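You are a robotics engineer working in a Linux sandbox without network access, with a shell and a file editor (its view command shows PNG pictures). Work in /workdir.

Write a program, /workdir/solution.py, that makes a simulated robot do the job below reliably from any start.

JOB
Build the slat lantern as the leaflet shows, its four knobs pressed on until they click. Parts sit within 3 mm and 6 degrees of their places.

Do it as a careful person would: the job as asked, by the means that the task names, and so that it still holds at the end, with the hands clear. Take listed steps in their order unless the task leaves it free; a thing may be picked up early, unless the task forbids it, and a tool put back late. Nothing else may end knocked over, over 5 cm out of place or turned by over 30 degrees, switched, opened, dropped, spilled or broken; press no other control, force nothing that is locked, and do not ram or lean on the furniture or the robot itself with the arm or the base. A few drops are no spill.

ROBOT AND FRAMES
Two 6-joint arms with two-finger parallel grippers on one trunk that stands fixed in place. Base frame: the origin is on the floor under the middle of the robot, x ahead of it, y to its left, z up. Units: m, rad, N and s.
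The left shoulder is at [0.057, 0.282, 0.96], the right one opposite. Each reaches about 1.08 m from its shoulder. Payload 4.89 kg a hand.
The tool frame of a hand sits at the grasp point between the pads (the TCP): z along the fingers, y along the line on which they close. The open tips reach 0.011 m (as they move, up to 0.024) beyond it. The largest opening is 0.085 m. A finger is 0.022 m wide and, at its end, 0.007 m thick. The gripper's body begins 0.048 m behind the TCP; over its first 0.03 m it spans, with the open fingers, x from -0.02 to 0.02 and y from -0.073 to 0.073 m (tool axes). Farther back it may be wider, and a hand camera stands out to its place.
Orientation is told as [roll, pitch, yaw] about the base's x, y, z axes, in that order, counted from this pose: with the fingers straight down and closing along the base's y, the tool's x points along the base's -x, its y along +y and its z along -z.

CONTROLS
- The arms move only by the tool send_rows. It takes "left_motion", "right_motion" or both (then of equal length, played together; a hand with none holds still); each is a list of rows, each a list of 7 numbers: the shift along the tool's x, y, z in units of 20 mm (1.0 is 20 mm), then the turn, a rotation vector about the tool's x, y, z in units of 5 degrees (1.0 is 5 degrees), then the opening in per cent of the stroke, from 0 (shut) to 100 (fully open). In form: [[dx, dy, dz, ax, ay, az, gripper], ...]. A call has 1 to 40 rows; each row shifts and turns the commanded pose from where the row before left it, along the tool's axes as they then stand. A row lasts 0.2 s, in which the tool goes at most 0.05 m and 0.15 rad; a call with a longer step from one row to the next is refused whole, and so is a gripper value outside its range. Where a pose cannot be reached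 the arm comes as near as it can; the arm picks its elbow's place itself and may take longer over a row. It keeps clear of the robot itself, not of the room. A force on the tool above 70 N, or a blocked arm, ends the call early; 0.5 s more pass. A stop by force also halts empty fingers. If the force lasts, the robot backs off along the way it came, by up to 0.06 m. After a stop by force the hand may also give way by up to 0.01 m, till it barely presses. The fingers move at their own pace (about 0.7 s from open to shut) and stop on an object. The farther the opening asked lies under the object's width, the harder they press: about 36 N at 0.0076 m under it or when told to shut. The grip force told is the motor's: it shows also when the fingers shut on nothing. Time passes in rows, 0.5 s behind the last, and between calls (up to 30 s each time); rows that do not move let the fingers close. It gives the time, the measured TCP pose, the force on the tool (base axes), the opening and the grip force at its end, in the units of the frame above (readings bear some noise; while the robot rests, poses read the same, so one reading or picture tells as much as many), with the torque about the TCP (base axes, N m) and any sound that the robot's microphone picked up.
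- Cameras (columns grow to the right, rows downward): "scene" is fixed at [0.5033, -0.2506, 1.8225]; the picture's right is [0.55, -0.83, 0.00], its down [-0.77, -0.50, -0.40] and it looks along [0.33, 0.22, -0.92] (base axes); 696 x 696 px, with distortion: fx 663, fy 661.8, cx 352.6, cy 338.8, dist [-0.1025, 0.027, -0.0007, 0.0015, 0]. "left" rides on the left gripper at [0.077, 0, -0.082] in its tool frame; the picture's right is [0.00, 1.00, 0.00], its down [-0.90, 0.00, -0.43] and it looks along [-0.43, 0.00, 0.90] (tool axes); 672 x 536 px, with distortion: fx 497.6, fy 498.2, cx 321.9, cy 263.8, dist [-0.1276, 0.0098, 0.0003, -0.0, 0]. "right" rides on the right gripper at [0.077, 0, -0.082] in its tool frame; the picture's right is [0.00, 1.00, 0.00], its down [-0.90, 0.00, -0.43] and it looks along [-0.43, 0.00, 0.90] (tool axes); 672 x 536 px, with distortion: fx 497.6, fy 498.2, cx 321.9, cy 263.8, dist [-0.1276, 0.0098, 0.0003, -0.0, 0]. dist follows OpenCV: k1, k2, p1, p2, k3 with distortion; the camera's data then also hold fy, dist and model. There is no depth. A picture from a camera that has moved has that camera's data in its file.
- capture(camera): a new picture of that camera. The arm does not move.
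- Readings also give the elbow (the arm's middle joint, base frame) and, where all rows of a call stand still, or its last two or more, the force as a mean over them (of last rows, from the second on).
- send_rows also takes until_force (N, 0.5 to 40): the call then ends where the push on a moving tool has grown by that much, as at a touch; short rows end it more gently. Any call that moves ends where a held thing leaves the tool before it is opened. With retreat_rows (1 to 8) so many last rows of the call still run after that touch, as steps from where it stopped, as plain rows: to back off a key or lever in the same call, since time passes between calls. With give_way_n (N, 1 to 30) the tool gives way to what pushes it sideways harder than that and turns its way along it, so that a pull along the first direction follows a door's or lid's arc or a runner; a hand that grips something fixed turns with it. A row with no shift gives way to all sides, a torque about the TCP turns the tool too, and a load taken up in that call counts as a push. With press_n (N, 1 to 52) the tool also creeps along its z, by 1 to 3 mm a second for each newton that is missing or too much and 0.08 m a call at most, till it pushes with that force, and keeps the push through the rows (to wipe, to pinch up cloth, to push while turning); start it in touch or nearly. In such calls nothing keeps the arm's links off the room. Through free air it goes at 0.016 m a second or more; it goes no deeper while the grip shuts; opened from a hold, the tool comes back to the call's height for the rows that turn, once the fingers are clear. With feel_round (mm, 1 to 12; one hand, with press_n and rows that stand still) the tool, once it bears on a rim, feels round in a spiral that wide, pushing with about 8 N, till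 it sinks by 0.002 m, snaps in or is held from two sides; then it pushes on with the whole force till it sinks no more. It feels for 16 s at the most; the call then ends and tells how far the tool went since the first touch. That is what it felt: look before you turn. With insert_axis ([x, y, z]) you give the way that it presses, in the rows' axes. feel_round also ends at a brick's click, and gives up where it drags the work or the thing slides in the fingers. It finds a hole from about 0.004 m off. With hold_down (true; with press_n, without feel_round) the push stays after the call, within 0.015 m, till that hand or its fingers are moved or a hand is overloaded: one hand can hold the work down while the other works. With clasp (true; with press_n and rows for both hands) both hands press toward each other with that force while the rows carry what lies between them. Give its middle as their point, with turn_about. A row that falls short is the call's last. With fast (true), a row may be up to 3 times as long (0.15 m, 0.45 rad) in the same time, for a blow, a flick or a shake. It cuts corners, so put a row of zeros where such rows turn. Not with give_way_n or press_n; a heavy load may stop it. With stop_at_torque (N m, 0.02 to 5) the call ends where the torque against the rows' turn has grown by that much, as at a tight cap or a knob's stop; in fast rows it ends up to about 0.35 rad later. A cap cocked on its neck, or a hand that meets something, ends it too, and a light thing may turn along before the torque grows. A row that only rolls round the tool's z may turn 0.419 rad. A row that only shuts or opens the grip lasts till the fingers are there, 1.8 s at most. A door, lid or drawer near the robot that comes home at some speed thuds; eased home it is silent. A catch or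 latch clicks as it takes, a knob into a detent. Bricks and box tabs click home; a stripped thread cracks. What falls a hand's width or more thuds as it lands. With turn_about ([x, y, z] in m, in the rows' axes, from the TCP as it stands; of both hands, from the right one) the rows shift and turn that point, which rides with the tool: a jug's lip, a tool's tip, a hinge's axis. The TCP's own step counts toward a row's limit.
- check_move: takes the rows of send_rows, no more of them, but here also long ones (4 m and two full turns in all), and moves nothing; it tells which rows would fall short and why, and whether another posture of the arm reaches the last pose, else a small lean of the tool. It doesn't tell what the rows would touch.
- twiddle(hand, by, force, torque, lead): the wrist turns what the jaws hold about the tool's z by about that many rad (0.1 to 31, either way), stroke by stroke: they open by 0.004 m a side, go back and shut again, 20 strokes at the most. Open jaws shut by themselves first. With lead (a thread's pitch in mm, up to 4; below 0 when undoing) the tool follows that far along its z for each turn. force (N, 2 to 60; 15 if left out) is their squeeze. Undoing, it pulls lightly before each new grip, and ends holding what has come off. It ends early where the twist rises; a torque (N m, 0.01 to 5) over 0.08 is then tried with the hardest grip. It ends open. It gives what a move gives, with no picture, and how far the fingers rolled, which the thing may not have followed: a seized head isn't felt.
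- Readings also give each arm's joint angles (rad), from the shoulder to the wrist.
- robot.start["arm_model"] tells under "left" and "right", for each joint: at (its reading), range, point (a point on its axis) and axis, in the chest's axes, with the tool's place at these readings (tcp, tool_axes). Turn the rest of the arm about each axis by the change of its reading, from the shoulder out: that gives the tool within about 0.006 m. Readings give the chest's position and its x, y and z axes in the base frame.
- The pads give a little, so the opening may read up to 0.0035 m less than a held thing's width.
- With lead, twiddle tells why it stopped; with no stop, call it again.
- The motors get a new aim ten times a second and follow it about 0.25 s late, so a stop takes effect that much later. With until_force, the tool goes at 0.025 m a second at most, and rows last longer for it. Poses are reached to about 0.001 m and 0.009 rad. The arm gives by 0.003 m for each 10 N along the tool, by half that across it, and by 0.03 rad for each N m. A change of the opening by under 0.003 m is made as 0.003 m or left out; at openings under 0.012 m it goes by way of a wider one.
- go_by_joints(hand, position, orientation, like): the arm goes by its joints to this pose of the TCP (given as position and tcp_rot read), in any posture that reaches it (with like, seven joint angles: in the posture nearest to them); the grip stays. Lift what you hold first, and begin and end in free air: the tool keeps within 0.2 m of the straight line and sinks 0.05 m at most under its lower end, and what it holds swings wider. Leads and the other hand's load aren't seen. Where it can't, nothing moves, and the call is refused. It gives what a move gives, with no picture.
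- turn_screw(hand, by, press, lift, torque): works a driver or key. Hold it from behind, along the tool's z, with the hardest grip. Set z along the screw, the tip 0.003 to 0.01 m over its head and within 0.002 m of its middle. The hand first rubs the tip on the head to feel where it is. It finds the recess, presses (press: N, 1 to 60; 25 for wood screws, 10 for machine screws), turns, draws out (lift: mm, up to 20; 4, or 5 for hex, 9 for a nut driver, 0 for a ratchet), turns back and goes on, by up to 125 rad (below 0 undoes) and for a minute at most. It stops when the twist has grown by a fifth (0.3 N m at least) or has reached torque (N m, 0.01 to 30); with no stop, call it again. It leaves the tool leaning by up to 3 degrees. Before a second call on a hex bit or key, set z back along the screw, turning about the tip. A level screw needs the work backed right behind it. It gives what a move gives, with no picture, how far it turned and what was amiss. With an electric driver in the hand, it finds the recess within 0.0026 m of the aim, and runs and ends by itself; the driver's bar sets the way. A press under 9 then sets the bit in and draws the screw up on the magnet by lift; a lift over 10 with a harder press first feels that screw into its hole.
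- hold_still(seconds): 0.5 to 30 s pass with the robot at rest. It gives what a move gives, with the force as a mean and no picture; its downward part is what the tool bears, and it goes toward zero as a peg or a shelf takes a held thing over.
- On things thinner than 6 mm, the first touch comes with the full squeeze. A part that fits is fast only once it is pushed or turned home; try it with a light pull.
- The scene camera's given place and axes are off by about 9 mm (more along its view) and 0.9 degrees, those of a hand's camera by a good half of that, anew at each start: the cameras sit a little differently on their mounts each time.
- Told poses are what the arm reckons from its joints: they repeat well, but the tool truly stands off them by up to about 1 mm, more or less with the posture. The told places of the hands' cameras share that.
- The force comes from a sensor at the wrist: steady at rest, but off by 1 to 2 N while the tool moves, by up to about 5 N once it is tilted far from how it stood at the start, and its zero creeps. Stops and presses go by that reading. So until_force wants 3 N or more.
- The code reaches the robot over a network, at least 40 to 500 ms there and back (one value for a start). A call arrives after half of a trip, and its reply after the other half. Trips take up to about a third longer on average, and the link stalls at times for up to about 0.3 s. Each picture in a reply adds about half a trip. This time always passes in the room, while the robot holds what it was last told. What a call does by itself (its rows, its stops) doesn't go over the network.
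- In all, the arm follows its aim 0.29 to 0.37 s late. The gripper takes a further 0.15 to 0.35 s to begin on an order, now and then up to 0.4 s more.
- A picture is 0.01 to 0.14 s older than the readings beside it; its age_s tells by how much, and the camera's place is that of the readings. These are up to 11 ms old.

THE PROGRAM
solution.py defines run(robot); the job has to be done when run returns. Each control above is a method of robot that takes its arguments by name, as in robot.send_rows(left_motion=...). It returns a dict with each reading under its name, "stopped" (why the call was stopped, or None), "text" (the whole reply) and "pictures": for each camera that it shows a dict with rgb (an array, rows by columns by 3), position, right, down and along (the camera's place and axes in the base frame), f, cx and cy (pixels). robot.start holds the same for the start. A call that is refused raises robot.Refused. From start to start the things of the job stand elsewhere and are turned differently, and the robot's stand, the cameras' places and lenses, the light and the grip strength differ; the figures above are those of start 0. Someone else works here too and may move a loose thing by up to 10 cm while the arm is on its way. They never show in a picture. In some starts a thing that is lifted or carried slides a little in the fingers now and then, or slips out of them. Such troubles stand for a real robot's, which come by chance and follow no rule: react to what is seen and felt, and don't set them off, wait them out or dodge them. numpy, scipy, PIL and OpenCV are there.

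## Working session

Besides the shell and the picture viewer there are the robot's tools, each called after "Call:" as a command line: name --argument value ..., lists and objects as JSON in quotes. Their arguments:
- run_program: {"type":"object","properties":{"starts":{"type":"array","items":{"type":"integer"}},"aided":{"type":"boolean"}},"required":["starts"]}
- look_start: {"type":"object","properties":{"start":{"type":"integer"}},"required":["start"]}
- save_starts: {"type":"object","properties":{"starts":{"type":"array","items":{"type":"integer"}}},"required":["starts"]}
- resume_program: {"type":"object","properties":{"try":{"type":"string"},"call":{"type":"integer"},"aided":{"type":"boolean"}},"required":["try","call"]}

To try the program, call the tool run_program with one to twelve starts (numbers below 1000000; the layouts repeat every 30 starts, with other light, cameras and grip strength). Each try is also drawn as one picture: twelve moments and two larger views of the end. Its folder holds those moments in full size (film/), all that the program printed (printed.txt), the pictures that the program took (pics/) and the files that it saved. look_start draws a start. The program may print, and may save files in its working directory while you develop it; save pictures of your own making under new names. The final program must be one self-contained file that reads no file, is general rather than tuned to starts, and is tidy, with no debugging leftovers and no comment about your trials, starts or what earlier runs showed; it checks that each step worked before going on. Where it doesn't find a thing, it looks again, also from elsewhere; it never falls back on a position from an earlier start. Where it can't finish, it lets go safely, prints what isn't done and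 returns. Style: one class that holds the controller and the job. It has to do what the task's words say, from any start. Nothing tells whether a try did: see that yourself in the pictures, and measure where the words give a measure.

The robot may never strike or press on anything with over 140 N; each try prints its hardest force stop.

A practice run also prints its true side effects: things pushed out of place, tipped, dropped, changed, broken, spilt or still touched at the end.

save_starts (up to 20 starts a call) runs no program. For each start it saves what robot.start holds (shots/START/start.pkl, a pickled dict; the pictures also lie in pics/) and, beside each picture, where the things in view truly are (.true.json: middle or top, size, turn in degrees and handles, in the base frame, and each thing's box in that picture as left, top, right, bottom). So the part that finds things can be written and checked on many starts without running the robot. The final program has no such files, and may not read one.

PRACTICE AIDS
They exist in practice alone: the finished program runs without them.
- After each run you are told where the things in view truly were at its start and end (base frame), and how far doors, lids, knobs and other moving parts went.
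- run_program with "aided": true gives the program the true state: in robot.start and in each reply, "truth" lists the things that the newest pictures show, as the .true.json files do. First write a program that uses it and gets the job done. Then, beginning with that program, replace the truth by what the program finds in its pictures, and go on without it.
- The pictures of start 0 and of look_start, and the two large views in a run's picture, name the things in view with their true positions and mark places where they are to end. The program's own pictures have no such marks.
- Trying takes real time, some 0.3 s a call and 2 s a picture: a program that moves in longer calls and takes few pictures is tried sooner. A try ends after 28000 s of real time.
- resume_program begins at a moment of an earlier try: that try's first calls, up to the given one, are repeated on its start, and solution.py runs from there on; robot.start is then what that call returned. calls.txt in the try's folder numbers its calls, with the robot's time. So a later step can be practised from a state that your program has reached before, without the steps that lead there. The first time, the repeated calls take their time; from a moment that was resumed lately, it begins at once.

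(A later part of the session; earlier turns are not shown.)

Call:
run_program --starts '[132,133,134,135,136,137,138,139,140,141,142,143]'

```text
start 132: the program ran to its end; ended at 1084 s after 666 calls; force stops 0; side effects: none; picture: runs/035_start132/film.png
truly, at the start (base frame, m): lantern base middle [0.743, -0.063, 0.754], turned 85.0 degrees; candle dish middle [0.922, -0.149, 0.75], turned 122.0 degrees; pillar candle middle [0.735, -0.568, 0.775], turned -63.0 degrees; corner post middle [0.858, -0.309, 0.83], turned -110.0 degrees; corner post middle [0.741, -0.267, 0.83], turned -20.0 degrees; door post middle [0.916, -0.331, 0.83], turned -110.0 degrees; door post middle [0.799, -0.288, 0.83], turned 70.0 degrees; red slat middle [0.782, 0.128, 0.765], turned -93.0 degrees; red slat middle [0.658, 0.134, 0.765], turned -93.0 degrees; red slat middle [0.875, 0.123, 0.765], turned -93.0 degrees; yellow slat middle [0.72, 0.131, 0.765], turned -93.0 degrees; yellow slat middle [0.906, 0.122, 0.765], turned -93.0 degrees; yellow slat middle [0.813, 0.126, 0.765], turned -93.0 degrees; teal slat middle [0.689, 0.132, 0.765], turned -93.0 degrees; teal slat middle [0.844, 0.125, 0.765], turned -93.0 degrees; teal slat middle [0.751, 0.129, 0.765], turned -93.0 degrees
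truly, at the end (base frame, m): lantern base middle [0.703, -0.054, 0.754], turned 84.0 degrees; candle dish middle [0.703, -0.054, 0.773], turned 131.0 degrees; pillar candle middle [0.703, -0.054, 0.803], turned -9.0 degrees; corner post middle [0.764, -0.005, 0.832], turned 174.0 degrees; corner post middle [0.753, -0.114, 0.832], turned 84.0 degrees; door post middle [0.654, 0.007, 0.832], turned -6.0 degrees; door post middle [0.643, -0.103, 0.832], turned -6.0 degrees; red slat middle [0.758, -0.06, 0.787], turned -96.0 degrees; red slat middle [0.698, -0.109, 0.787], turned -6.0 degrees; red slat middle [0.71, 0.001, 0.787], turned -6.0 degrees; yellow slat middle [0.699, -0.109, 0.826], turned 174.0 degrees; yellow slat middle [0.709, 0.001, 0.826], turned -6.0 degrees; yellow slat middle [0.758, -0.06, 0.826], turned -96.0 degrees; teal slat middle [0.699, -0.109, 0.865], turned -6.0 degrees; teal slat middle [0.709, 0.001, 0.865], turned -6.0 degrees; teal slat middle [0.758, -0.059, 0.865], turned -96.0 degrees
dish: in the recess
candle: in the dish
corner post: in the back right socket
corner post: in the back left socket
door post: in the front right socket
door post: in the front left socket
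red slat: in the left grooves
red slat: in the back grooves
red slat: in the right grooves
yellow slat: in the left grooves
yellow slat: in the back grooves
yellow slat: in the right grooves
teal slat: in the left grooves
teal slat: in the back grooves
teal slat: in the right grooves
frame: in its place over the pins
knob: in its place on a pin
knob: in its place on a pin
knob: in its place on a pin
looking for the knob
knob: in its place on a pin
The lantern is built.

start 133: the program ran to its end; ended at 1214 s after 684 calls; force stops 0; side effects: none; picture: runs/035_start133/film.png
truly, at the start (base frame, m): lantern base middle [0.809, -0.13, 0.754], turned -85.0 degrees; candle dish middle [0.86, -0.369, 0.75], turned 68.0 degrees; pillar candle middle [0.914, -0.457, 0.775], turned 134.0 degrees; corner post middle [0.851, -0.27, 0.83], turned -84.0 degrees; corner post middle [0.728, -0.283, 0.83], turned 6.0 degrees; door post middle [0.913, -0.264, 0.83], turned -84.0 degrees; door post middle [0.79, -0.276, 0.83], turned 96.0 degrees; red slat middle [0.797, 0.033, 0.765], turned -94.0 degrees; red slat middle [0.674, 0.041, 0.765], turned -94.0 degrees; red slat middle [0.89, 0.027, 0.765], turned -94.0 degrees; yellow slat middle [0.735, 0.037, 0.765], turned -94.0 degrees; yellow slat middle [0.921, 0.025, 0.765], turned -94.0 degrees; yellow slat middle [0.828, 0.031, 0.765], turned -94.0 degrees; teal slat middle [0.705, 0.039, 0.765], turned -94.0 degrees; teal slat middle [0.859, 0.029, 0.765], turned -94.0 degrees; teal slat middle [0.766, 0.035, 0.765], turned -94.0 degrees
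truly, at the end (base frame, m): lantern base middle [0.699, -0.123, 0.754], turned -85.0 degrees; candle dish middle [0.699, -0.123, 0.773], turned 91.0 degrees; pillar candle middle [0.699, -0.124, 0.803], turned 168.0 degrees; corner post middle [0.749, -0.064, 0.832], turned -175.0 degrees; corner post middle [0.759, -0.174, 0.832], turned 95.0 degrees; door post middle [0.64, -0.073, 0.832], turned 5.0 degrees; door post middle [0.649, -0.183, 0.832], turned 5.0 degrees; red slat middle [0.754, -0.119, 0.787], turned -85.0 degrees; red slat middle [0.704, -0.179, 0.787], turned 5.0 degrees; red slat middle [0.694, -0.069, 0.787], turned 5.0 degrees; yellow slat middle [0.704, -0.178, 0.826], turned -175.0 degrees; yellow slat middle [0.694, -0.069, 0.826], turned 5.0 degrees; yellow slat middle [0.755, -0.119, 0.826], turned -85.0 degrees; teal slat middle [0.704, -0.178, 0.865], turned 5.0 degrees; teal slat middle [0.694, -0.069, 0.865], turned 5.0 degrees; teal slat middle [0.755, -0.119, 0.865], turned -85.0 degrees
dish: in the recess
candle: in the dish
corner post: in the back right socket
corner post: in the back left socket
door post: in the front right socket
door post: in the front left socket
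the red slat has slid in the fingers
looking for the red slat
red slat: in the left grooves
red slat: in the back grooves
red slat: in the right grooves
yellow slat: in the left grooves
yellow slat: in the back grooves
yellow slat: in the right grooves
teal slat: in the left grooves
teal slat: in the back grooves
teal slat: in the right grooves
frame: in its place over the pins
knob: in its place on a pin
knob: in its place on a pin
knob: in its place on a pin
knob: in its place on a pin
The lantern is built.

start 134: the program ran to its end; ended at 1124 s after 701 calls; force stops 0; side effects: none; picture: runs/035_start134/film.png
truly, at the start (base frame, m): lantern base middle [0.81, -0.059, 0.754], turned -84.0 degrees; candle dish middle [0.646, -0.214, 0.75], turned -31.0 degrees; pillar candle middle [0.802, -0.31, 0.775], turned -11.0 degrees; corner post middle [0.871, -0.206, 0.83], turned -89.0 degrees; corner post middle [0.747, -0.207, 0.83], turned 1.0 degrees; door post middle [0.933, -0.205, 0.83], turned -89.0 degrees; door post middle [0.809, -0.207, 0.83], turned 91.0 degrees; red slat middle [0.862, 0.106, 0.765], turned -92.0 degrees; red slat middle [0.738, 0.11, 0.765], turned -92.0 degrees; red slat middle [0.955, 0.102, 0.765], turned -92.0 degrees; yellow slat middle [0.8, 0.108, 0.765], turned -92.0 degrees; yellow slat middle [0.986, 0.101, 0.765], turned -92.0 degrees; yellow slat middle [0.893, 0.105, 0.765], turned -92.0 degrees; teal slat middle [0.769, 0.109, 0.765], turned -92.0 degrees; teal slat middle [0.924, 0.104, 0.765], turned -92.0 degrees; teal slat middle [0.831, 0.107, 0.765], turned -92.0 degrees
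truly, at the end (base frame, m): lantern base middle [0.7, -0.067, 0.754], turned -81.0 degrees; candle dish middle [0.699, -0.067, 0.773], turned -8.0 degrees; pillar candle middle [0.699, -0.068, 0.803], turned 13.0 degrees; corner post middle [0.746, -0.005, 0.832], turned -171.0 degrees; corner post middle [0.763, -0.113, 0.832], turned 99.0 degrees; door post middle [0.637, -0.022, 0.832], turned 9.0 degrees; door post middle [0.654, -0.13, 0.832], turned 9.0 degrees; red slat middle [0.754, -0.059, 0.787], turned -82.0 degrees; red slat middle [0.708, -0.122, 0.787], turned -171.0 degrees; red slat middle [0.691, -0.013, 0.787], turned 9.0 degrees; yellow slat middle [0.708, -0.122, 0.826], turned -171.0 degrees; yellow slat middle [0.754, -0.059, 0.826], turned -81.0 degrees; teal slat middle [0.708, -0.122, 0.865], turned 9.0 degrees; teal slat middle [0.754, -0.059, 0.865], turned -81.0 degrees; lantern top middle [0.7, -0.067, 0.917], turned 99.0 degrees; post knob middle [0.746, -0.005, 0.912], turned 121.0 degrees
dish: in the recess
candle: in the dish
corner post: in the back right socket
the corner post has slid in the fingers
looking for the corner post
corner post: in the back left socket
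door post: in the front right socket
door post: in the front left socket
red slat: in the left grooves
red slat: in the back grooves
red slat: in the right grooves
yellow slat: in the left grooves
yellow slat: in the back grooves
yellow slat: in the right grooves
teal slat: in the left grooves
teal slat: in the back grooves
teal slat: in the right grooves
the frame has slipped out of the fingers
looking for the frame
frame: in its place over the pins
knob: in its place on a pin
knob: in its place on a pin
knob: in its place on a pin
knob: in its place on a pin
The lantern is built.

start 135: the program ran to its end; ended at 1029 s after 669 calls; force stops 0; side effects: none; picture: runs/035_start135/film.png
truly, at the start (base frame, m): lantern base middle [0.778, -0.146, 0.754], turned 22.0 degrees; candle dish middle [0.908, -0.452, 0.75], turned 116.0 degrees; pillar candle middle [0.805, -0.55, 0.775], turned -113.0 degrees; corner post middle [0.929, -0.307, 0.83], turned -77.0 degrees; corner post middle [0.808, -0.334, 0.83], turned 13.0 degrees; door post middle [0.989, -0.294, 0.83], turned -77.0 degrees; door post middle [0.868, -0.32, 0.83], turned 103.0 degrees; red slat middle [0.793, 0.074, 0.765], turned -89.0 degrees; red slat middle [0.669, 0.072, 0.765], turned -89.0 degrees; red slat middle [0.886, 0.076, 0.765], turned -89.0 degrees; yellow slat middle [0.731, 0.073, 0.765], turned -89.0 degrees; yellow slat middle [0.917, 0.077, 0.765], turned -89.0 degrees; yellow slat middle [0.824, 0.075, 0.765], turned -89.0 degrees; teal slat middle [0.7, 0.073, 0.765], turned -89.0 degrees; teal slat middle [0.855, 0.076, 0.765], turned -89.0 degrees; teal slat middle [0.762, 0.074, 0.765], turned -89.0 degrees
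truly, at the end (base frame, m): lantern base middle [0.718, -0.096, 0.754], turned 22.0 degrees; candle dish middle [0.718, -0.096, 0.773], turned 153.0 degrees; pillar candle middle [0.717, -0.096, 0.803], turned -78.0 degrees; corner post middle [0.749, -0.025, 0.832], turned -158.0 degrees; corner post middle [0.79, -0.127, 0.832], turned 112.0 degrees; door post middle [0.646, -0.066, 0.832], turned 22.0 degrees; door post middle [0.687, -0.168, 0.832], turned 22.0 degrees; red slat middle [0.769, -0.076, 0.787], turned 112.0 degrees; red slat middle [0.739, -0.148, 0.787], turned -158.0 degrees; red slat middle [0.697, -0.045, 0.787], turned 22.0 degrees; yellow slat middle [0.739, -0.148, 0.826], turned 22.0 degrees; yellow slat middle [0.697, -0.046, 0.826], turned 22.0 degrees; yellow slat middle [0.769, -0.076, 0.826], turned -68.0 degrees; teal slat middle [0.738, -0.147, 0.865], turned 22.0 degrees; teal slat middle [0.769, -0.076, 0.865], turned -68.0 degrees; lantern top middle [0.718, -0.096, 0.917], turned -68.0 degrees
dish: in the recess
candle: in the dish
corner post: in the back right socket
corner post: in the back left socket
door post: in the front right socket
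door post: in the front left socket
red slat: in the left grooves
red slat: in the back grooves
red slat: in the right grooves
yellow slat: in the left grooves
yellow slat: in the back grooves
yellow slat: in the right grooves
teal slat: in the left grooves
teal slat: in the back grooves
teal slat: in the right grooves
frame: in its place over the pins
knob: in its place on a pin
the knob has slipped out of the fingers
looking for the knob
knob: in its place on a pin
knob: in its place on a pin
knob: in its place on a pin
The lantern is built.

start 136: the program ran to its end; ended at 74 s after 32 calls; force stops 0; side effects: none; picture: runs/035_start136/film.png
truly, at the start (base frame, m): lantern base middle [0.825, 0.076, 0.754], turned -79.0 degrees; candle dish middle [1.037, -0.205, 0.75], turned -104.0 degrees; pillar candle middle [0.726, -0.189, 0.775], turned -30.0 degrees; corner post middle [0.857, -0.114, 0.83], turned -91.0 degrees; corner post middle [0.734, -0.113, 0.83], turned -1.0 degrees; door post middle [0.919, -0.115, 0.83], turned -91.0 degrees; door post middle [0.796, -0.114, 0.83], turned 89.0 degrees; red slat middle [0.821, 0.273, 0.765], turned -79.0 degrees; red slat middle [0.699, 0.249, 0.765], turned -79.0 degrees; red slat middle [0.912, 0.291, 0.765], turned -79.0 degrees; yellow slat middle [0.76, 0.261, 0.765], turned -79.0 degrees; yellow slat middle [0.942, 0.297, 0.765], turned -79.0 degrees; yellow slat middle [0.851, 0.279, 0.765], turned -79.0 degrees; teal slat middle [0.729, 0.255, 0.765], turned -79.0 degrees; teal slat middle [0.881, 0.285, 0.765], turned -79.0 degrees; teal slat middle [0.79, 0.267, 0.765], turned -79.0 degrees
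truly, at the end (base frame, m): lantern base middle [0.825, 0.076, 0.754], turned -79.0 degrees; candle dish middle [1.037, -0.205, 0.75], turned -104.0 degrees; pillar candle middle [0.726, -0.189, 0.775], turned -30.0 degrees; corner post middle [0.857, -0.114, 0.83], turned -91.0 degrees; corner post middle [0.734, -0.113, 0.83], turned -1.0 degrees; door post middle [0.919, -0.115, 0.83], turned -91.0 degrees; door post middle [0.796, -0.114, 0.83], turned 89.0 degrees; red slat middle [0.821, 0.273, 0.765], turned -79.0 degrees; red slat middle [0.699, 0.249, 0.765], turned -79.0 degrees; red slat middle [0.912, 0.291, 0.765], turned -79.0 degrees; yellow slat middle [0.76, 0.261, 0.765], turned -79.0 degrees; yellow slat middle [0.942, 0.297, 0.765], turned -79.0 degrees; yellow slat middle [0.851, 0.279, 0.765], turned -79.0 degrees; teal slat middle [0.729, 0.255, 0.765], turned -79.0 degrees; teal slat middle [0.881, 0.285, 0.765], turned -79.0 degrees; teal slat middle [0.79, 0.267, 0.765], turned -79.0 degrees
Stopped: not found: knob
Not done: dish, candle, corner post, door post, corner post, door post, red slat, yellow slat, teal slat, red slat, yellow slat, teal slat, red slat, yellow slat, teal slat, frame, knob, knob's click, knob, knob's click, knob, knob's click, knob, knob's click

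start 137: the program ran to its end; ended at 1350 s after 839 calls; force stops 0; side effects: none; picture: runs/035_start137/film.png
truly, at the start (base frame, m): lantern base middle [0.886, 0.027, 0.754], turned 92.0 degrees; candle dish middle [0.748, -0.008, 0.75], turned 135.0 degrees; pillar candle middle [0.851, -0.452, 0.775], turned 136.0 degrees; corner post middle [0.945, -0.2, 0.83], turned -102.0 degrees; corner post middle [0.824, -0.174, 0.83], turned -12.0 degrees; door post middle [1.005, -0.213, 0.83], turned -102.0 degrees; door post middle [0.884, -0.187, 0.83], turned 78.0 degrees; red slat middle [0.834, 0.2, 0.765], turned -92.0 degrees; red slat middle [0.71, 0.203, 0.765], turned -92.0 degrees; red slat middle [0.927, 0.197, 0.765], turned -92.0 degrees; yellow slat middle [0.772, 0.202, 0.765], turned -92.0 degrees; yellow slat middle [0.958, 0.197, 0.765], turned -92.0 degrees; yellow slat middle [0.865, 0.199, 0.765], turned -92.0 degrees; teal slat middle [0.741, 0.202, 0.765], turned -92.0 degrees; teal slat middle [0.896, 0.198, 0.765], turned -92.0 degrees; teal slat middle [0.803, 0.201, 0.765], turned -92.0 degrees
truly, at the end (base frame, m): lantern base middle [0.746, -0.007, 0.754], turned 86.0 degrees; candle dish middle [0.745, -0.007, 0.773], turned 146.0 degrees; pillar candle middle [0.745, -0.007, 0.803], turned 176.0 degrees; corner post middle [0.687, -0.059, 0.832], turned -4.0 degrees; corner post middle [0.797, -0.066, 0.832], turned 86.0 degrees; door post middle [0.805, 0.044, 0.832], turned -94.0 degrees; door post middle [0.695, 0.052, 0.832], turned -94.0 degrees; red slat middle [0.742, -0.062, 0.787], turned -4.0 degrees; red slat middle [0.69, -0.004, 0.787], turned -94.0 degrees; red slat middle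 [0.8, -0.011, 0.787], turned -94.0 degrees; yellow slat middle [0.801, -0.011, 0.826], turned -95.0 degrees; yellow slat middle [0.742, -0.062, 0.826], turned -4.0 degrees; teal slat middle [0.8, -0.011, 0.865], turned -94.0 degrees; teal slat middle [0.742, -0.062, 0.865], turned -4.0 degrees; lantern top middle [0.746, -0.007, 0.917], turned -4.0 degrees; post knob middle [0.695, 0.052, 0.912], turned -84.0 degrees
dish: in the recess
candle: in the dish
corner post: in the back left socket
corner post: in the back right socket
door post: in the front right socket
door post: in the front left socket
red slat: in the left grooves
red slat: in the back grooves
red slat: in the right grooves
yellow slat: in the left grooves
yellow slat: in the back grooves
the yellow slat has slipped out of the fingers
looking for the yellow slat
looking for the yellow slat
looking for the yellow slat
yellow slat: in the right grooves
teal slat: in the left grooves
teal slat: in the back grooves
teal slat: in the right grooves
frame: in its place over the pins
knob: in its place on a pin
knob: in its place on a pin
knob: in its place on a pin
knob: in its place on a pin
The lantern is built.

start 138: the program ran to its end; ended at 1697 s after 930 calls; force stops 0; side effects: none; picture: runs/035_start138/film.png
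truly, at the start (base frame, m): lantern base middle [0.854, 0.082, 0.754], turned 93.0 degrees; candle dish middle [1.041, -0.225, 0.75], turned -32.0 degrees; pillar candle middle [0.87, -0.214, 0.775], turned -58.0 degrees; corner post middle [0.906, -0.105, 0.83], turned -90.0 degrees; corner post middle [0.782, -0.105, 0.83], turned 0.0 degrees; door post middle [0.968, -0.105, 0.83], turned -90.0 degrees; door post middle [0.844, -0.105, 0.83], turned 90.0 degrees; red slat middle [0.832, 0.271, 0.765], turned -100.0 degrees; red slat middle [0.71, 0.293, 0.765], turned -100.0 degrees; red slat middle [0.924, 0.255, 0.765], turned -100.0 degrees; yellow slat middle [0.771, 0.282, 0.765], turned -100.0 degrees; yellow slat middle [0.955, 0.25, 0.765], turned -100.0 degrees; yellow slat middle [0.863, 0.266, 0.765], turned -100.0 degrees; teal slat middle [0.741, 0.287, 0.765], turned -100.0 degrees; teal slat middle [0.894, 0.261, 0.765], turned -100.0 degrees; teal slat middle [0.802, 0.277, 0.765], turned -100.0 degrees
truly, at the end (base frame, m): lantern base middle [0.745, 0.014, 0.754], turned 93.0 degrees; candle dish middle [0.744, 0.013, 0.773], turned -28.0 degrees; pillar candle middle [0.744, 0.013, 0.803], turned -38.0 degrees; corner post middle [0.694, -0.045, 0.832], turned 3.0 degrees; corner post middle [0.803, -0.038, 0.832], turned 93.0 degrees; door post middle [0.797, 0.072, 0.832], turned -86.0 degrees; door post middle [0.687, 0.065, 0.832], turned -86.0 degrees; red slat middle [0.748, -0.041, 0.787], turned -176.0 degrees; red slat middle [0.8, 0.017, 0.787], turned 93.0 degrees; yellow slat middle [0.8, 0.017, 0.826], turned 94.0 degrees; yellow slat middle [0.749, -0.041, 0.826], turned -176.0 degrees; teal slat middle [0.801, 0.017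, 0.865], turned 93.0 degrees; teal slat middle [0.748, -0.041, 0.865], turned -176.0 degrees; lantern top middle [0.745, 0.014, 0.917], turned -176.0 degrees; post knob middle [0.797, 0.072, 0.912], turned 13.0 degrees; post knob middle [0.687, 0.065, 0.912], turned 4.0 degrees
the knob has slipped out of the fingers
looking for the knob
the fingers missed the knob
looking for the knob
dish: in the recess
candle: in the dish
corner post: in the back left socket
corner post: in the back right socket
door post: in the front right socket
door post: in the front left socket
red slat: in the left grooves
red slat: in the back grooves
red slat: in the right grooves
yellow slat: in the left grooves
yellow slat: in the back grooves
yellow slat: in the right grooves
the teal slat has slipped out of the fingers
looking for the teal slat
the teal slat has slipped out of the fingers
looking for the teal slat
teal slat: in the left grooves
teal slat: in the back grooves
teal slat: in the right grooves
frame: in its place over the pins
knob: in its place on a pin
knob: in its place on a pin
knob: in its place on a pin
knob: in its place on a pin
The lantern is built.

start 139: the program ran to its end; ended at 1067 s after 699 calls; force stops 0; side effects: none; picture: runs/035_start139/film.png
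truly, at the start (base frame, m): lantern base middle [0.828, 0.036, 0.754], turned -73.0 degrees; candle dish middle [0.686, -0.316, 0.75], turned 164.0 degrees; pillar candle middle [0.867, -0.331, 0.775], turned 54.0 degrees; corner post middle [0.915, -0.143, 0.83], turned -94.0 degrees; corner post middle [0.791, -0.135, 0.83], turned -4.0 degrees; door post middle [0.976, -0.147, 0.83], turned -94.0 degrees; door post middle [0.853, -0.139, 0.83], turned 86.0 degrees; red slat middle [0.858, 0.213, 0.765], turned -89.0 degrees; red slat middle [0.734, 0.211, 0.765], turned -89.0 degrees; red slat middle [0.951, 0.215, 0.765], turned -89.0 degrees; yellow slat middle [0.796, 0.212, 0.765], turned -89.0 degrees; yellow slat middle [0.982, 0.215, 0.765], turned -89.0 degrees; yellow slat middle [0.889, 0.214, 0.765], turned -89.0 degrees; teal slat middle [0.765, 0.211, 0.765], turned -89.0 degrees; teal slat middle [0.92, 0.214, 0.765], turned -89.0 degrees; teal slat middle [0.827, 0.212, 0.765], turned -89.0 degrees
truly, at the end (base frame, m): lantern base middle [0.728, -0.005, 0.754], turned -73.0 degrees; candle dish middle [0.728, -0.005, 0.773], turned -179.0 degrees; pillar candle middle [0.728, -0.004, 0.803], turned 72.0 degrees; corner post middle [0.659, 0.033, 0.832], turned -74.0 degrees; corner post middle [0.691, -0.073, 0.832], turned 17.0 degrees; door post middle [0.796, -0.041, 0.832], turned -163.0 degrees; door post middle [0.765, 0.064, 0.832], turned -163.0 degrees; red slat middle [0.674, -0.02, 0.787], turned -73.0 degrees; red slat middle [0.712, 0.049, 0.787], turned 16.0 degrees; red slat middle [0.744, -0.057, 0.787], turned 17.0 degrees; yellow slat middle [0.744, -0.058, 0.826], turned 17.0 degrees; teal slat middle [0.743, -0.058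, 0.865], turned 17.0 degrees; lantern top middle [0.728, -0.005, 0.917], turned -73.0 degrees; post knob middle [0.659, 0.033, 0.912], turned -38.0 degrees; post knob middle [0.765, 0.064, 0.912], turned -104.0 degrees; post knob middle [0.796, -0.041, 0.912], turned 66.0 degrees
dish: in the recess
candle: in the dish
corner post: in the back left socket
corner post: in the back right socket
door post: in the front right socket
door post: in the front left socket
red slat: in the left grooves
red slat: in the back grooves
red slat: in the right grooves
yellow slat: in the left grooves
yellow slat: in the back grooves
yellow slat: in the right grooves
teal slat: in the left grooves
teal slat: in the back grooves
teal slat: in the right grooves
frame: in its place over the pins
knob: in its place on a pin
knob: in its place on a pin
knob: in its place on a pin
knob: in its place on a pin
The lantern is built.

start 140: the program ran to its end; ended at 1242 s after 694 calls; force stops 0; side effects: none; picture: runs/035_start140/film.png
truly, at the start (base frame, m): lantern base middle [0.942, -0.029, 0.754], turned 89.0 degrees; candle dish middle [0.797, 0.081, 0.75], turned 0.0 degrees; pillar candle middle [0.751, -0.337, 0.775], turned 23.0 degrees; corner post middle [0.912, -0.177, 0.83], turned -100.0 degrees; corner post middle [0.79, -0.155, 0.83], turned -10.0 degrees; door post middle [0.973, -0.188, 0.83], turned -100.0 degrees; door post middle [0.851, -0.166, 0.83], turned 80.0 degrees; red slat middle [0.777, 0.205, 0.765], turned -94.0 degrees; red slat middle [0.653, 0.214, 0.765], turned -94.0 degrees; red slat middle [0.869, 0.198, 0.765], turned -94.0 degrees; yellow slat middle [0.715, 0.209, 0.765], turned -94.0 degrees; yellow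 slat middle [0.9, 0.196, 0.765], turned -94.0 degrees; yellow slat middle [0.808, 0.203, 0.765], turned -94.0 degrees; teal slat middle [0.684, 0.212, 0.765], turned -94.0 degrees; teal slat middle [0.838, 0.2, 0.765], turned -94.0 degrees; teal slat middle [0.746, 0.207, 0.765], turned -94.0 degrees
truly, at the end (base frame, m): lantern base middle [0.725, -0.007, 0.754], turned 96.0 degrees; candle dish middle [0.724, -0.007, 0.773], turned -10.0 degrees; pillar candle middle [0.724, -0.007, 0.803], turned 45.0 degrees; corner post middle [0.676, -0.068, 0.832], turned 6.0 degrees; corner post middle [0.785, -0.056, 0.832], turned 96.0 degrees; door post middle [0.664, 0.042, 0.832], turned -84.0 degrees; red slat middle [0.731, -0.062, 0.787], turned 6.0 degrees; red slat middle [0.779, -0.001, 0.787], turned -84.0 degrees; yellow slat middle [0.78, -0.002, 0.826], turned -85.0 degrees; yellow slat middle [0.73, -0.062, 0.826], turned 6.0 degrees; teal slat middle [0.78, -0.002, 0.865], turned -84.0 degrees; teal slat middle [0.73, -0.062, 0.865], turned 6.0 degrees; lantern top middle [0.725, -0.007, 0.917], turned -174.0 degrees; post knob middle [0.774, 0.053, 0.912], turned 54.0 degrees; post knob middle [0.665, 0.042, 0.912], turned 90.0 degrees; post knob middle [0.785, -0.056, 0.912], turned 131.0 degrees
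dish: in the recess
candle: in the dish
corner post: in the back left socket
corner post: in the back right socket
door post: in the front right socket
door post: in the front left socket
red slat: in the left grooves
red slat: in the back grooves
red slat: in the right grooves
yellow slat: in the left grooves
yellow slat: in the back grooves
yellow slat: in the right grooves
teal slat: in the left grooves
teal slat: in the back grooves
teal slat: in the right grooves
frame: in its place over the pins
knob: in its place on a pin
knob: in its place on a pin
knob: in its place on a pin
knob: in its place on a pin
The lantern is built.

start 141: the program ran to its end; ended at 1250 s after 738 calls; force stops 0; side effects: none; picture: runs/035_start141/film.png
truly, at the start (base frame, m): lantern base middle [0.819, -0.009, 0.754], turned -105.0 degrees; candle dish middle [0.668, -0.044, 0.75], turned -116.0 degrees; pillar candle middle [0.982, -0.247, 0.775], turned 40.0 degrees; corner post middle [0.788, -0.223, 0.83], turned -82.0 degrees; corner post middle [0.665, -0.24, 0.83], turned 8.0 degrees; door post middle [0.849, -0.215, 0.83], turned -82.0 degrees; door post middle [0.726, -0.231, 0.83], turned 98.0 degrees; red slat middle [0.825, 0.155, 0.765], turned -90.0 degrees; red slat middle [0.701, 0.155, 0.765], turned -90.0 degrees; red slat middle [0.918, 0.155, 0.765], turned -90.0 degrees; yellow slat middle [0.763, 0.155, 0.765], turned -90.0 degrees; yellow slat middle [0.949, 0.155, 0.765], turned -90.0 degrees; yellow slat middle [0.856, 0.155, 0.765], turned -90.0 degrees; teal slat middle [0.732, 0.155, 0.765], turned -90.0 degrees; teal slat middle [0.887, 0.155, 0.765], turned -90.0 degrees; teal slat middle [0.794, 0.155, 0.765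], turned -90.0 degrees
truly, at the end (base frame, m): lantern base middle [0.718, -0.019, 0.754], turned -107.0 degrees; candle dish middle [0.717, -0.019, 0.773], turned -99.0 degrees; pillar candle middle [0.717, -0.019, 0.803], turned 53.0 degrees; corner post middle [0.787, 0.018, 0.832], turned 163.0 degrees; corner post middle [0.755, -0.087, 0.832], turned 74.0 degrees; door post middle [0.681, 0.05, 0.832], turned -17.0 degrees; door post middle [0.649, -0.056, 0.832], turned -17.0 degrees; red slat middle [0.771, -0.035, 0.787], turned -106.0 degrees; red slat middle [0.702, -0.072, 0.787], turned -17.0 degrees; red slat middle [0.734, 0.034, 0.787], turned -16.0 degrees; yellow slat middle [0.702, -0.071, 0.826], turned -16.0 degrees; yellow slat middle [0.771, -0.034, 0.826], turned -107.0 degrees; teal slat middle [0.702, -0.071, 0.865], turned -17.0 degrees; teal slat middle [0.771, -0.034, 0.865], turned -106.0 degrees; lantern top middle [0.718, -0.019, 0.917], turned -107.0 degrees; post knob middle [0.681, 0.05, 0.912], turned 52.0 degrees
dish: in the recess
candle: in the dish
corner post: in the back right socket
corner post: in the back left socket
door post: in the front right socket
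door post: in the front left socket
red slat: in the left grooves
red slat: in the back grooves
red slat: in the right grooves
yellow slat: in the left grooves
yellow slat: in the back grooves
yellow slat: in the right grooves
teal slat: in the left grooves
the teal slat has slipped out of the fingers
looking for the teal slat
teal slat: in the back grooves
teal slat: in the right grooves
the frame has slid in the fingers
looking for the frame
frame: in its place over the pins
looking for the knob
knob: in its place on a pin
knob: in its place on a pin
knob: in its place on a pin
knob: in its place on a pin
The lantern is built.

start 142: the program ran to its end; ended at 1220 s after 687 calls; force stops 0; side effects: none; picture: runs/035_start142/film.png
truly, at the start (base frame, m): lantern base middle [0.794, 0.008, 0.754], turned -128.0 degrees; candle dish middle [0.69, -0.365, 0.75], turned 117.0 degrees; pillar candle middle [0.995, -0.146, 0.775], turned -25.0 degrees; corner post middle [0.829, -0.169, 0.83], turned -91.0 degrees; corner post middle [0.705, -0.167, 0.83], turned -1.0 degrees; door post middle [0.891, -0.169, 0.83], turned -91.0 degrees; door post middle [0.767, -0.168, 0.83], turned 89.0 degrees; red slat middle [0.871, 0.226, 0.765], turned -91.0 degrees; red slat middle [0.748, 0.228, 0.765], turned -91.0 degrees; red slat middle [0.964, 0.225, 0.765], turned -91.0 degrees; yellow slat middle [0.809, 0.227, 0.765], turned -91.0 degrees; yellow slat middle [0.995, 0.224, 0.765], turned -91.0 degrees; yellow slat middle [0.902, 0.225, 0.765], turned -91.0 degrees; teal slat middle [0.779, 0.227, 0.765], turned -91.0 degrees; teal slat middle [0.933, 0.225, 0.765], turned -91.0 degrees; teal slat middle [0.84, 0.226, 0.765],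 turned -91.0 degrees
truly, at the end (base frame, m): lantern base middle [0.723, -0.002, 0.754], turned -126.0 degrees; candle dish middle [0.722, -0.002, 0.773], turned 141.0 degrees; pillar candle middle [0.722, -0.002, 0.803], turned -47.0 degrees; corner post middle [0.646, -0.014, 0.832], turned -36.0 degrees; corner post middle [0.735, -0.078, 0.832], turned 54.0 degrees; door post middle [0.8, 0.01, 0.832], turned -126.0 degrees; door post middle [0.71, 0.075, 0.832], turned -126.0 degrees; red slat middle [0.69, -0.046, 0.787], turned -36.0 degrees; red slat middle [0.678, 0.031, 0.787], turned 54.0 degrees; red slat middle [0.767, -0.034, 0.787], turned 53.0 degrees; yellow slat middle [0.767, -0.034, 0.826], turned 54.0 degrees; yellow slat middle [0.69, -0.046, 0.826], turned -36.0 degrees; teal slat middle [0.767, -0.034, 0.865], turned 54.0 degrees; teal slat middle [0.69, -0.045, 0.865], turned -36.0 degrees; lantern top middle [0.723, -0.002, 0.917], turned -36.0 degrees; post knob middle [0.71, 0.076, 0.912], turned -47.0 degrees
dish: in the recess
candle: in the dish
corner post: in the back left socket
corner post: in the back right socket
door post: in the front right socket
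door post: in the front left socket
red slat: in the left grooves
red slat: in the back grooves
red slat: in the right grooves
yellow slat: in the left grooves
yellow slat: in the back grooves
yellow slat: in the right grooves
teal slat: in the left grooves
teal slat: in the back grooves
teal slat: in the right grooves
looking for the frame
frame: in its place over the pins
knob: in its place on a pin
knob: in its place on a pin
knob: in its place on a pin
knob: in its place on a pin
The lantern is built.

start 143: the program ran to its end; ended at 1007 s after 649 calls; force stops 0; side effects: none; picture: runs/035_start143/film.png
truly, at the start (base frame, m): lantern base middle [0.771, -0.093, 0.754], turned -87.0 degrees; candle dish middle [0.665, -0.521, 0.75], turned -50.0 degrees; pillar candle middle [0.908, -0.571, 0.775], turned -67.0 degrees; corner post middle [0.884, -0.252, 0.83], turned -84.0 degrees; corner post middle [0.761, -0.264, 0.83], turned 6.0 degrees; door post middle [0.946, -0.246, 0.83], turned -84.0 degrees; door post middle [0.823, -0.258, 0.83], turned 96.0 degrees; red slat middle [0.812, 0.116, 0.765], turned -78.0 degrees; red slat middle [0.69, 0.091, 0.765], turned -78.0 degrees; red slat middle [0.903, 0.135, 0.765], turned -78.0 degrees; yellow slat middle [0.751, 0.103, 0.765], turned -78.0 degrees; yellow slat middle [0.933, 0.142, 0.765], turned -78.0 degrees; yellow slat middle [0.842, 0.122, 0.765], turned -78.0 degrees; teal slat middle [0.721, 0.097, 0.765], turned -78.0 degrees; teal slat middle [0.872, 0.129, 0.765], turned -78.0 degrees; teal slat middle [0.781, 0.11, 0.765], turned -78.0 degrees
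truly, at the end (base frame, m): lantern base middle [0.701, -0.061, 0.754], turned -86.0 degrees; candle dish middle [0.701, -0.061, 0.773], turned -16.0 degrees; pillar candle middle [0.701, -0.061, 0.803], turned -33.0 degrees; corner post middle [0.752, -0.002, 0.832], turned -176.0 degrees; corner post middle [0.76, -0.112, 0.832], turned 95.0 degrees; door post middle [0.642, -0.011, 0.832], turned 4.0 degrees; door post middle [0.651, -0.121, 0.832], turned 3.0 degrees; red slat middle [0.756, -0.057, 0.787], turned -86.0 degrees; red slat middle [0.706, -0.116, 0.787], turned -175.0 degrees; red slat middle [0.697, -0.007, 0.787], turned 5.0 degrees; yellow slat middle [0.706, -0.117, 0.826], turned 5.0 degrees; yellow slat middle [0.756, -0.057, 0.826], turned -86.0 degrees; teal slat middle [0.705, -0.116, 0.865], turned 5.0 degrees; teal slat middle [0.756, -0.057, 0.865], turned -86.0 degrees; lantern top middle [0.701, -0.061, 0.917], turned -86.0 degrees; post knob middle [0.752, -0.002, 0.912], turned 142.0 degrees
dish: in the recess
candle: in the dish
corner post: in the back right socket
corner post: in the back left socket
door post: in the front right socket
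door post: in the front left socket
red slat: in the left grooves
red slat: in the back grooves
red slat: in the right grooves
yellow slat: in the left grooves
yellow slat: in the back grooves
yellow slat: in the right grooves
teal slat: in the left grooves
teal slat: in the back grooves
teal slat: in the right grooves
frame: in its place over the pins
knob: in its place on a pin
knob: in its place on a pin
knob: in its place on a pin
knob: in its place on a pin
The lantern is built.
```

```bash
cd /workdir/dev; cat ../tmp/m3.txt ../tmp/t75.txt; ls ../runs/035_start136 ../runs/035_start136/pics | head -40; cat p4_search.py | sed -n 1,250p
```

```text
12 8:h46 -8:h46 12:h56 -12:h56 15:h52 -14:h56 17:h52 -24:- | 8:h46 -8:h46 12:h56 -12:h56 15:h52 -14:h56 17:h52 -24:- |
0 8:h46 -8:h46 12:h56 -12:h56 15:h52 -14:h56 17:h52 -24:- | 8:h46 -8:h46 12:h56 -12:h56 15:h57 -14:h56 17:h52 -24:- |
multiprocessing.pool.RemoteTraceback: 
"""
Traceback (most recent call last):
  File "/workdir/dev/t75.py", line 34, in case
    try: B.put_right(part)
         ~~~~~~~~~~~^^^^^^
  File "/workdir/dev/p6_job.py", line 633, in put_right
    elif self.carry(part, seats) and family(part) == "post" and part.on:
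         ~~~~~~~~~~^^^^^^^^^^^^^
  File "/workdir/dev/t75.py", line 28, in carry
    w=B.plan(p,seats); log.append('c'+('s' if w.grip.room<0 else '')); p.pose=w.seat.pose()@w.way; p.on=w.seat.on; return True
                                              ^^^^^^^^^^^
AttributeError: 'types.SimpleNamespace' object has no attribute 'room'
"""

The above exception was the direct cause of the following exception:

Traceback (most recent call last):
  File "/workdir/dev/t75.py", line 40, in <module>
    p.map(int,[]); R=p.map(case,range(int(sys.argv[1]),int(sys.argv[2])),1)
                     ~~~~~^^^^^^^^^^^^^^^^^^^^^^^^^^^^^^^^^^^^^^^^^^^^^^^^^
AttributeError: 'types.SimpleNamespace' object has no attribute 'room'
../runs/035_start136:
calls.txt
film
film.png
pics
printed.txt
solution.py

../runs/035_start136/pics:
000_left.json
000_left.png
000_right.json
000_right.png
000_scene.json
000_scene.png
003_left.json
003_left.png
006_left.json
006_left.png
010_right.json
010_right.png
012_right.json
012_right.png
016_left.json
016_left.png
019_left.json
019_left.png
023_right.json
023_right.png
025_right.json
025_right.png
029_left.json
029_left.png
032_left.json
032_left.png
036_right.json
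036_right.png
038_right.json
038_right.png


# ---------------------------------------------------------------- finding things

# Middle and spread of log(red / green), log(blue / green) and log(green), against the table's grey.
PAINTS = {
    "grey": ((0, 0, -0.1), (0.012, 0.012, 0.11)),
    "paper": ((0.005, -0.005, 0.38), (0.02, 0.02, 0.07)),
    "glare": ((-0.01, -0.02, 0.42), (0.02, 0.028, 0.05)),
    "white": ((0.03, -0.045, 0.1), (0.012, 0.012, 0.17)),
    "wax": ((0.04, -0.13, 0.2), (0.02, 0.025, 0.13)),
    "walnut": ((0.32, -0.23, -0.8), (0.05, 0.07, 0.22)),
    "beech": ((0.24, -0.33, -0.2), (0.03, 0.05, 0.17)),
    "brass": ((0.33, -0.85, -0.35), (0.08, 0.17, 0.3)),
    "red": ((0.8, -0.11, -1.0), (0.11, 0.06, 0.35)),
    "yellow": ((0.24, -0.95, -0.3), (0.05, 0.15, 0.3)),
    "teal": ((-0.8, 0.05, -0.45), (0.17, 0.05, 0.35)),
}


def paints_of(view):
    """For each paint, how much each pixel looks like it (0 to 1)."""
    if view.paints is None:
        tone = np.log(cv2.GaussianBlur(view.rgb, (0, 0), 1.0) + 8)
        tone[..., ::2] -= tone[..., 1:2]
        tone = tone[..., (0, 2, 1)]
        pixels = pixels_of(view, lattice(np.arange(0.68, 0.97, 0.01), np.arange(-0.6, 0.6, 0.01), [TABLE_TOP]))
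        columns, rows = pixels[in_picture(view, pixels, 2)].T.astype(int)
        for patch in (tone[rows, columns], tone[::8, ::8].reshape(-1, 3)):
            patch = patch[((patch > (-0.35, -0.17, 4.5)) & (patch < (0.19, 0.35, np.inf))).all(1)]
            if len(patch) > 40:
                tone = tone - np.median(patch, 0)
                break
        brightest = np.inf, np.inf, max(tone[..., 2].max(), 0.15)
        paints = view.paints = {}
        for paint, (middle, spread) in PAINTS.items():
            off = norm((tone - np.minimum(middle, brightest)) / spread)
            paints[paint] = (1 / (1 + (off / 2.8) ** 8)).astype(np.float32)
        paints["any post"] = paints["white"] + paints["walnut"]
        paints["any slat"] = sum(paints[paint] for paint in LAYERS)
        for pale in ("white", "wax"):
            paints[pale] = np.maximum(paints[pale], paints["glare"] - paints["grey"])
    return view.paints


def focused(view, part):
    """A view of a held part. It stresses the level edges, which move if the part slips, and a slat's own paint."""
    heed = view.heed
    if family(part) == "slat":
        heed = cv2.dilate(paints_of(view)[part.shape.paints[0]], np.ones((7, 7), np.uint8))
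    return altered(view, heed=heed, edges=view.edges * heed[..., None] ** 2, upright_weight=0.15)


def unexplained(view, known):
    """The pixels that show neither the fingers nor a thing that is known already."""
    paints = paints_of(view)
    free = np.ones(view.rgb.shape[:2], np.float32)
    for thing in [view.gripper, *known]:
        cover = np.zeros(free.shape, np.uint8)
        for pose, half in zip(thing.shape.solids.pose, thing.shape.solids.half):
            corners = apply(inv(camera_of(view)) @ thing.pose @ pose, lattice(*np.outer(half, (-1, 0, 1))))
            corners = corners[corners[:, 2] > 0.6 * norm(corners)]
            if len(corners) > 2:
                cv2.fillConvexPoly(cover, cv2.convexHull(project(view, corners).astype(np.int32)), 1)
        own = set(thing.shape.paints) - {None}
        if own and "paper" not in own:
            cover *= sum(paints[paint] for paint in own) > 0.2
        free *= 1 - cv2.dilate(cover, np.ones((5, 5), np.uint8))
    return free


def likeness(thing, views, others):
    """The share of a thing's visible bulk that shows its paint, and the share that is visible."""
    points = apply(thing.pose, thing.shape.balls[:, :3])
    hits = seen = 0
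    for view in views:
        pixels = pixels_of(view, points)
        ok = in_picture(view, pixels, 2)
        blockers = solids_of([t for t in [view.gripper, *others] if t is not thing])
        ok[ok] = ~hidden(blockers, spot(camera_of(view)), points[ok], MM)
        for paint in set(thing.shape.paints) - {None}:
            mine = ok & (thing.shape.ball_paints == paint)
            if mine.any():
                hits += sample(paints_of(view)[paint], pixels[None, mine]).sum()
                seen += mine.sum()
    return hits / max(seen, 1), seen / len(points)


def guesses(form, rests, views, known, floor, region):
    """Poses on a level floor at which the colours that are not yet explained suit a shape."""
    size = norm(np.ptp(form.balls[:, :3], axis=0)) / 2 + form.balls[:, 3].max()
    cell = np.clip(size / 18, 3 * MM, 8 * MM)
    pad = int((size * 2 + 0.03) / cell)
    xs, ys = (np.arange(lo - pad * cell, hi + pad * cell, cell) for lo, hi in zip(*region))
    free = [unexplained(view, known) for view in views]

    @functools.cache
    def evidence(paint, level, inside):
        points = np.dstack([*np.meshgrid(xs, ys, indexing="ij"), np.full((len(xs), len(ys)), floor + level * 2 * cell)])
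        total = 0
        for view, mask in zip(views, free):
            pixels, paints = pixels_of(view, points), paints_of(view)
            field = paints[paint] - 0.7 * paints["grey"] if inside else -0.5 * paints[paint]
            total = total + sample(field * mask, pixels) * in_picture(view, pixels, 1)
        return total.astype(np.float32)

    found = []
    for rest, first, last in rests:
        painted = np.flatnonzero(form.ball_paints != "None")
        painted = np.random.default_rng(0).permutation(painted)[:100]
        points = apply(rest, form.balls[painted, :3])
        ring = lattice(*[np.linspace(-size - 0.02, size + 0.02, 31)] * 2, [0])
        apart = distances(solids_of([Record(shape=form, pose=rest)]), ring + 6 * MM * Z).min(0)
        ring = ring[(apart > 6 * MM) & (apart < 8 * MM + size / 8)]
        ring = ring[::max(1, len(ring) // 30)]
        probes = [(p, str(paint), True, 1 / len(points)) for p, paint in zip(points, form.ball_paints[painted])]
        probes += [(p, form.paints[0], False, 1 / len(ring)) for p in ring]
        yaws = np.linspace(first, last, max(1, int((last - first) * DEG * size / cell / 2)), endpoint=False) * DEG
        for half in np.array_split(yaws, 2 if last - first > 180 else 1):
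            scores = np.zeros((len(half), len(xs) - 2 * pad, len(ys) - 2 * pad), np.float32)
            for score, yaw in zip(scores, half):
                for point, paint, inside, weight in probes:
                    i, j = pad + np.round(apply(turn(Z, yaw), point)[:2] / cell).astype(int)
                    layer = evidence(paint, round(point[2] / cell / 2), inside)
                    score += np.float32(weight) * layer[i:i + score.shape[0], j:j + score.shape[1]]
            for _ in range(4):
                k, i, j = np.unravel_index(scores.argmax(), scores.shape)
                found.append((scores[k, i, j], shift(xs[i + pad], ys[j + pad], floor) @ turn(Z, half[k]) @ rest))
                near = int(min(0.6 * size, 0.02) / cell) + 2
                scores[:, max(0, i - near):i + near, max(0, j - near):j + near] = -1
    found.sort(key=lambda entry: -entry[0])
    return [pose for score, pose in found if score > max(0.1, 0.6 * found[0][0])][:12]


def settle(thing, views, others, spread, rough=True):
    """Fits one thing to the views and gives the share of its edges that they bear out."""
    spread = np.array(spread, float)
    if thing.name in ROUND and not fallen(thing):
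        spread[5] = 0
    for share in (1, 0.4) if rough else ():
        align(job_for(thing, views, spread * share * (1, 1, 0, 0, 0, 1)), others)
    job, = fit([job_for(thing, views, spread)], others)
    return job.support if job.seen > 15 else 0


def settle_turned(thing, views, others, spread):
    """As settle, for a post or the frame: each is nearly the same after a quarter turn about its axis."""
    quarters = 2 if thing.name == "frame" else 4
    options = [altered(thing, pose=thing.pose @ turn(Z, k * 90 * DEG)) for k in range(quarters)]
    supports = [settle(option, views, others, spread, rough=False) for option in options]
    thing.pose = options[int(np.argmax(supports))].pose
    return max(supports)


def frame_paper(leaflet, views):
    """Moves the leaflet to where it has paper just within its rim and none just beyond."""
    rim = leaflet.shape.edges[::2]
    outward = rim[:, :3] - rim[:, :3].mean(0)
    outward = unit(outward - (outward * rim[:, 3:6]).sum(1, keepdims=True) * rim[:, 3:6])
    free = [unexplained(view, []) for view in views]
    for scale in (1, 0.3):
        steps = np.linspace(-scale, scale, 15)
        poses = np.array([shift(0.05 * x, 0.07 * y) @ leaflet.pose @ turn(Z, 10 * DEG * a)
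                          for x, y, a in lattice(steps, steps, steps)])
        score = 0
        for view, mask in zip(views, free):
            inner, outer = (pixels_of(view, apply(poses, rim[:, :3] + side * 8 * MM * scale * outward))
                            for side in (-1, 1))
            seen = in_picture(view, inner, 1) * in_picture(view, outer, 1) * sample(mask, inner) * sample(mask, outer)
            paper = paints_of(view)["paper"]
            score = score + ((sample(paper, inner) - sample(paper, outer)) * seen).sum(1)
        leaflet.pose = poses[score.argmax()]


def blanks_in(name, pose):
    """Stand-ins for all that a rack holds at first; other things hold nothing."""
    blank, places = STOCK.get(name, (None, []))
    return [new_thing(blank, pose @ place) for place in places]


def find(name, views, known, region, floor=TABLE_TOP, form=None, rests=None):
    """The best match for a kind of thing that rests on a level floor within a region, or None."""
    form = form or merged([new_thing(name, UPRIGHT), *blanks_in(name, UPRIGHT)])
    best, merit = None, 0
    for pose in guesses(form, rests or KINDS[name].rests, views, known, floor, region):
        thing = Record(name=name, shape=form, pose=pose)
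        if name == "leaflet":
            frame_paper(thing, views)
        support = settle(thing, views, known, (12, 12, 0.5, 0, 0, 9), rough=name != "leaflet")
        if name == "frame":
            support = settle_turned(thing, views, known, (2, 2, 0.5, 0, 0, 2))
        like, _ = likeness(thing, views, known)
        overlap = -(distances(solids_of(known), apply(thing.pose, form.balls[:, :3])) - form.balls[:, 3]).min(initial=1)
        if support > 0.5 and like > 0.35 and overlap < 4 * MM and support * (1 + like) > merit:
            best, merit = new_thing(name, thing.pose), support * (1 + like)
    return best


def tumbled(name, views, known, region):
    """Poses, turned any way, in which a part fills the patches of its paint; they are bred from random ones."""
    form, random = KINDS[name].shape, np.random.default_rng(0)
    body = form.balls[form.ball_paints == form.paints[0]]
    lo, hi = (body[:, :3] - body[:, 3:]).min(0), (body[:, :3] + body[:, 3:]).max(0)
    half = (hi - lo) / 2
    probes = lattice(*[np.linspace(-0.9 * h, 0.9 * h, 2 + 2 * int(h / 0.016)) for h in half])
    if name in ROUND:
        probes[:, :2] = unit(probes[:, :2]) * np.abs(probes[:, :2]).max(1, keepdims=True)
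    probes = probes[distances(form.solids, probes + (lo + hi) / 2).min(0) < MM]
    fields, rays = [], []
    for view in views:
        eye, ways = spot(camera_of(view)), sight_lines(view)
        mask = paints_of(view)[form.paints[0]] * unexplained(view, known)
        if form.paints[0] == "walnut":      # the floor beyond the table looks the same
            ground = eye + ways * (TABLE_TOP - eye[2]) / np.minimum(ways[..., 2:], -1e-6)
            mask *= (ground[..., 0] > region[0][0]) & (np.abs(ground[..., 1]) < 0.66)
        fields.append(cv2.GaussianBlur(mask - 0.5 * paints_of(view)["grey"], (0, 0), 1.5))
        rays += [(eye, way) for way in random.choice(ways[mask > 0.6], 40)] if (mask > 0.6).sum() > 50 else []

    def evidence(points):
        pixels = [pixels_of(view, points) for view in views]
        return sum(sample(field, p) * in_picture(view, p, 1) for view, field, p in zip(views, fields, pixels))

    spans = *zip(*region), (TABLE_TOP + 0.003, TABLE_TOP + 0.19)
    cells = np.stack(np.meshgrid(*[np.arange(*span, 0.007) for span in spans]), -1)
    weights = np.maximum(evidence(cells.reshape(len(cells), -1, 3)).ravel().astype(float), 0.01) ** 8
    seeds = random.choice(cells.reshape(-1, 3), 3000, p=weights / weights.sum())
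    eyes, ways = np.array(rays).reshape(-1, 2, 3).transpose(1, 0, 2)
    for _ in range(3 if rays else 0):
        turns = Rotation.random(len(seeds), random)
        middles = (seeds + random.normal(0, 0.012, seeds.shape)
                   - (name == "frame") * turns.apply(random.choice(probes, len(seeds))))
        for scale in np.geomspace(1, 0.06, 14):
            axes = turns.as_matrix()
            points = middles[:, None] + probes @ axes.transpose(0, 2, 1)
            start, way = (eyes - middles[:, None]) @ axes, ways @ axes
            a, b = (-half - MM - start) / way, (half + MM - start) / way
            covered = (np.minimum(a, b).max(-1) < np.maximum(a, b).min(-1)).mean(1)
            sunk = np.maximum(TABLE_TOP - points[..., 2].min(1), 0)
            score = evidence(points).mean(1) / len(views) + covered - 50 * sunk
            best = np.argsort(-score)[np.arange(2000) % 100]
            fresh = scale * (np.arange(2000) >= 100)[:, None]
            middles = middles[best] + fresh * random.normal(0, 0.008, (2000, 3))
            turns = Rotation.from_rotvec(fresh * random.normal(0, 0.25, (2000, 3))) * turns[best]
        yield screw(np.r_[middles[0], turns[0].as_rotvec()]) @ shift(*-(lo + hi) / 2)


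def floors(known, region):
    """The heights of the table and of the flat tops on it, each with its share of a region."""
    yield TABLE_TOP, region
    for thing in known:
```

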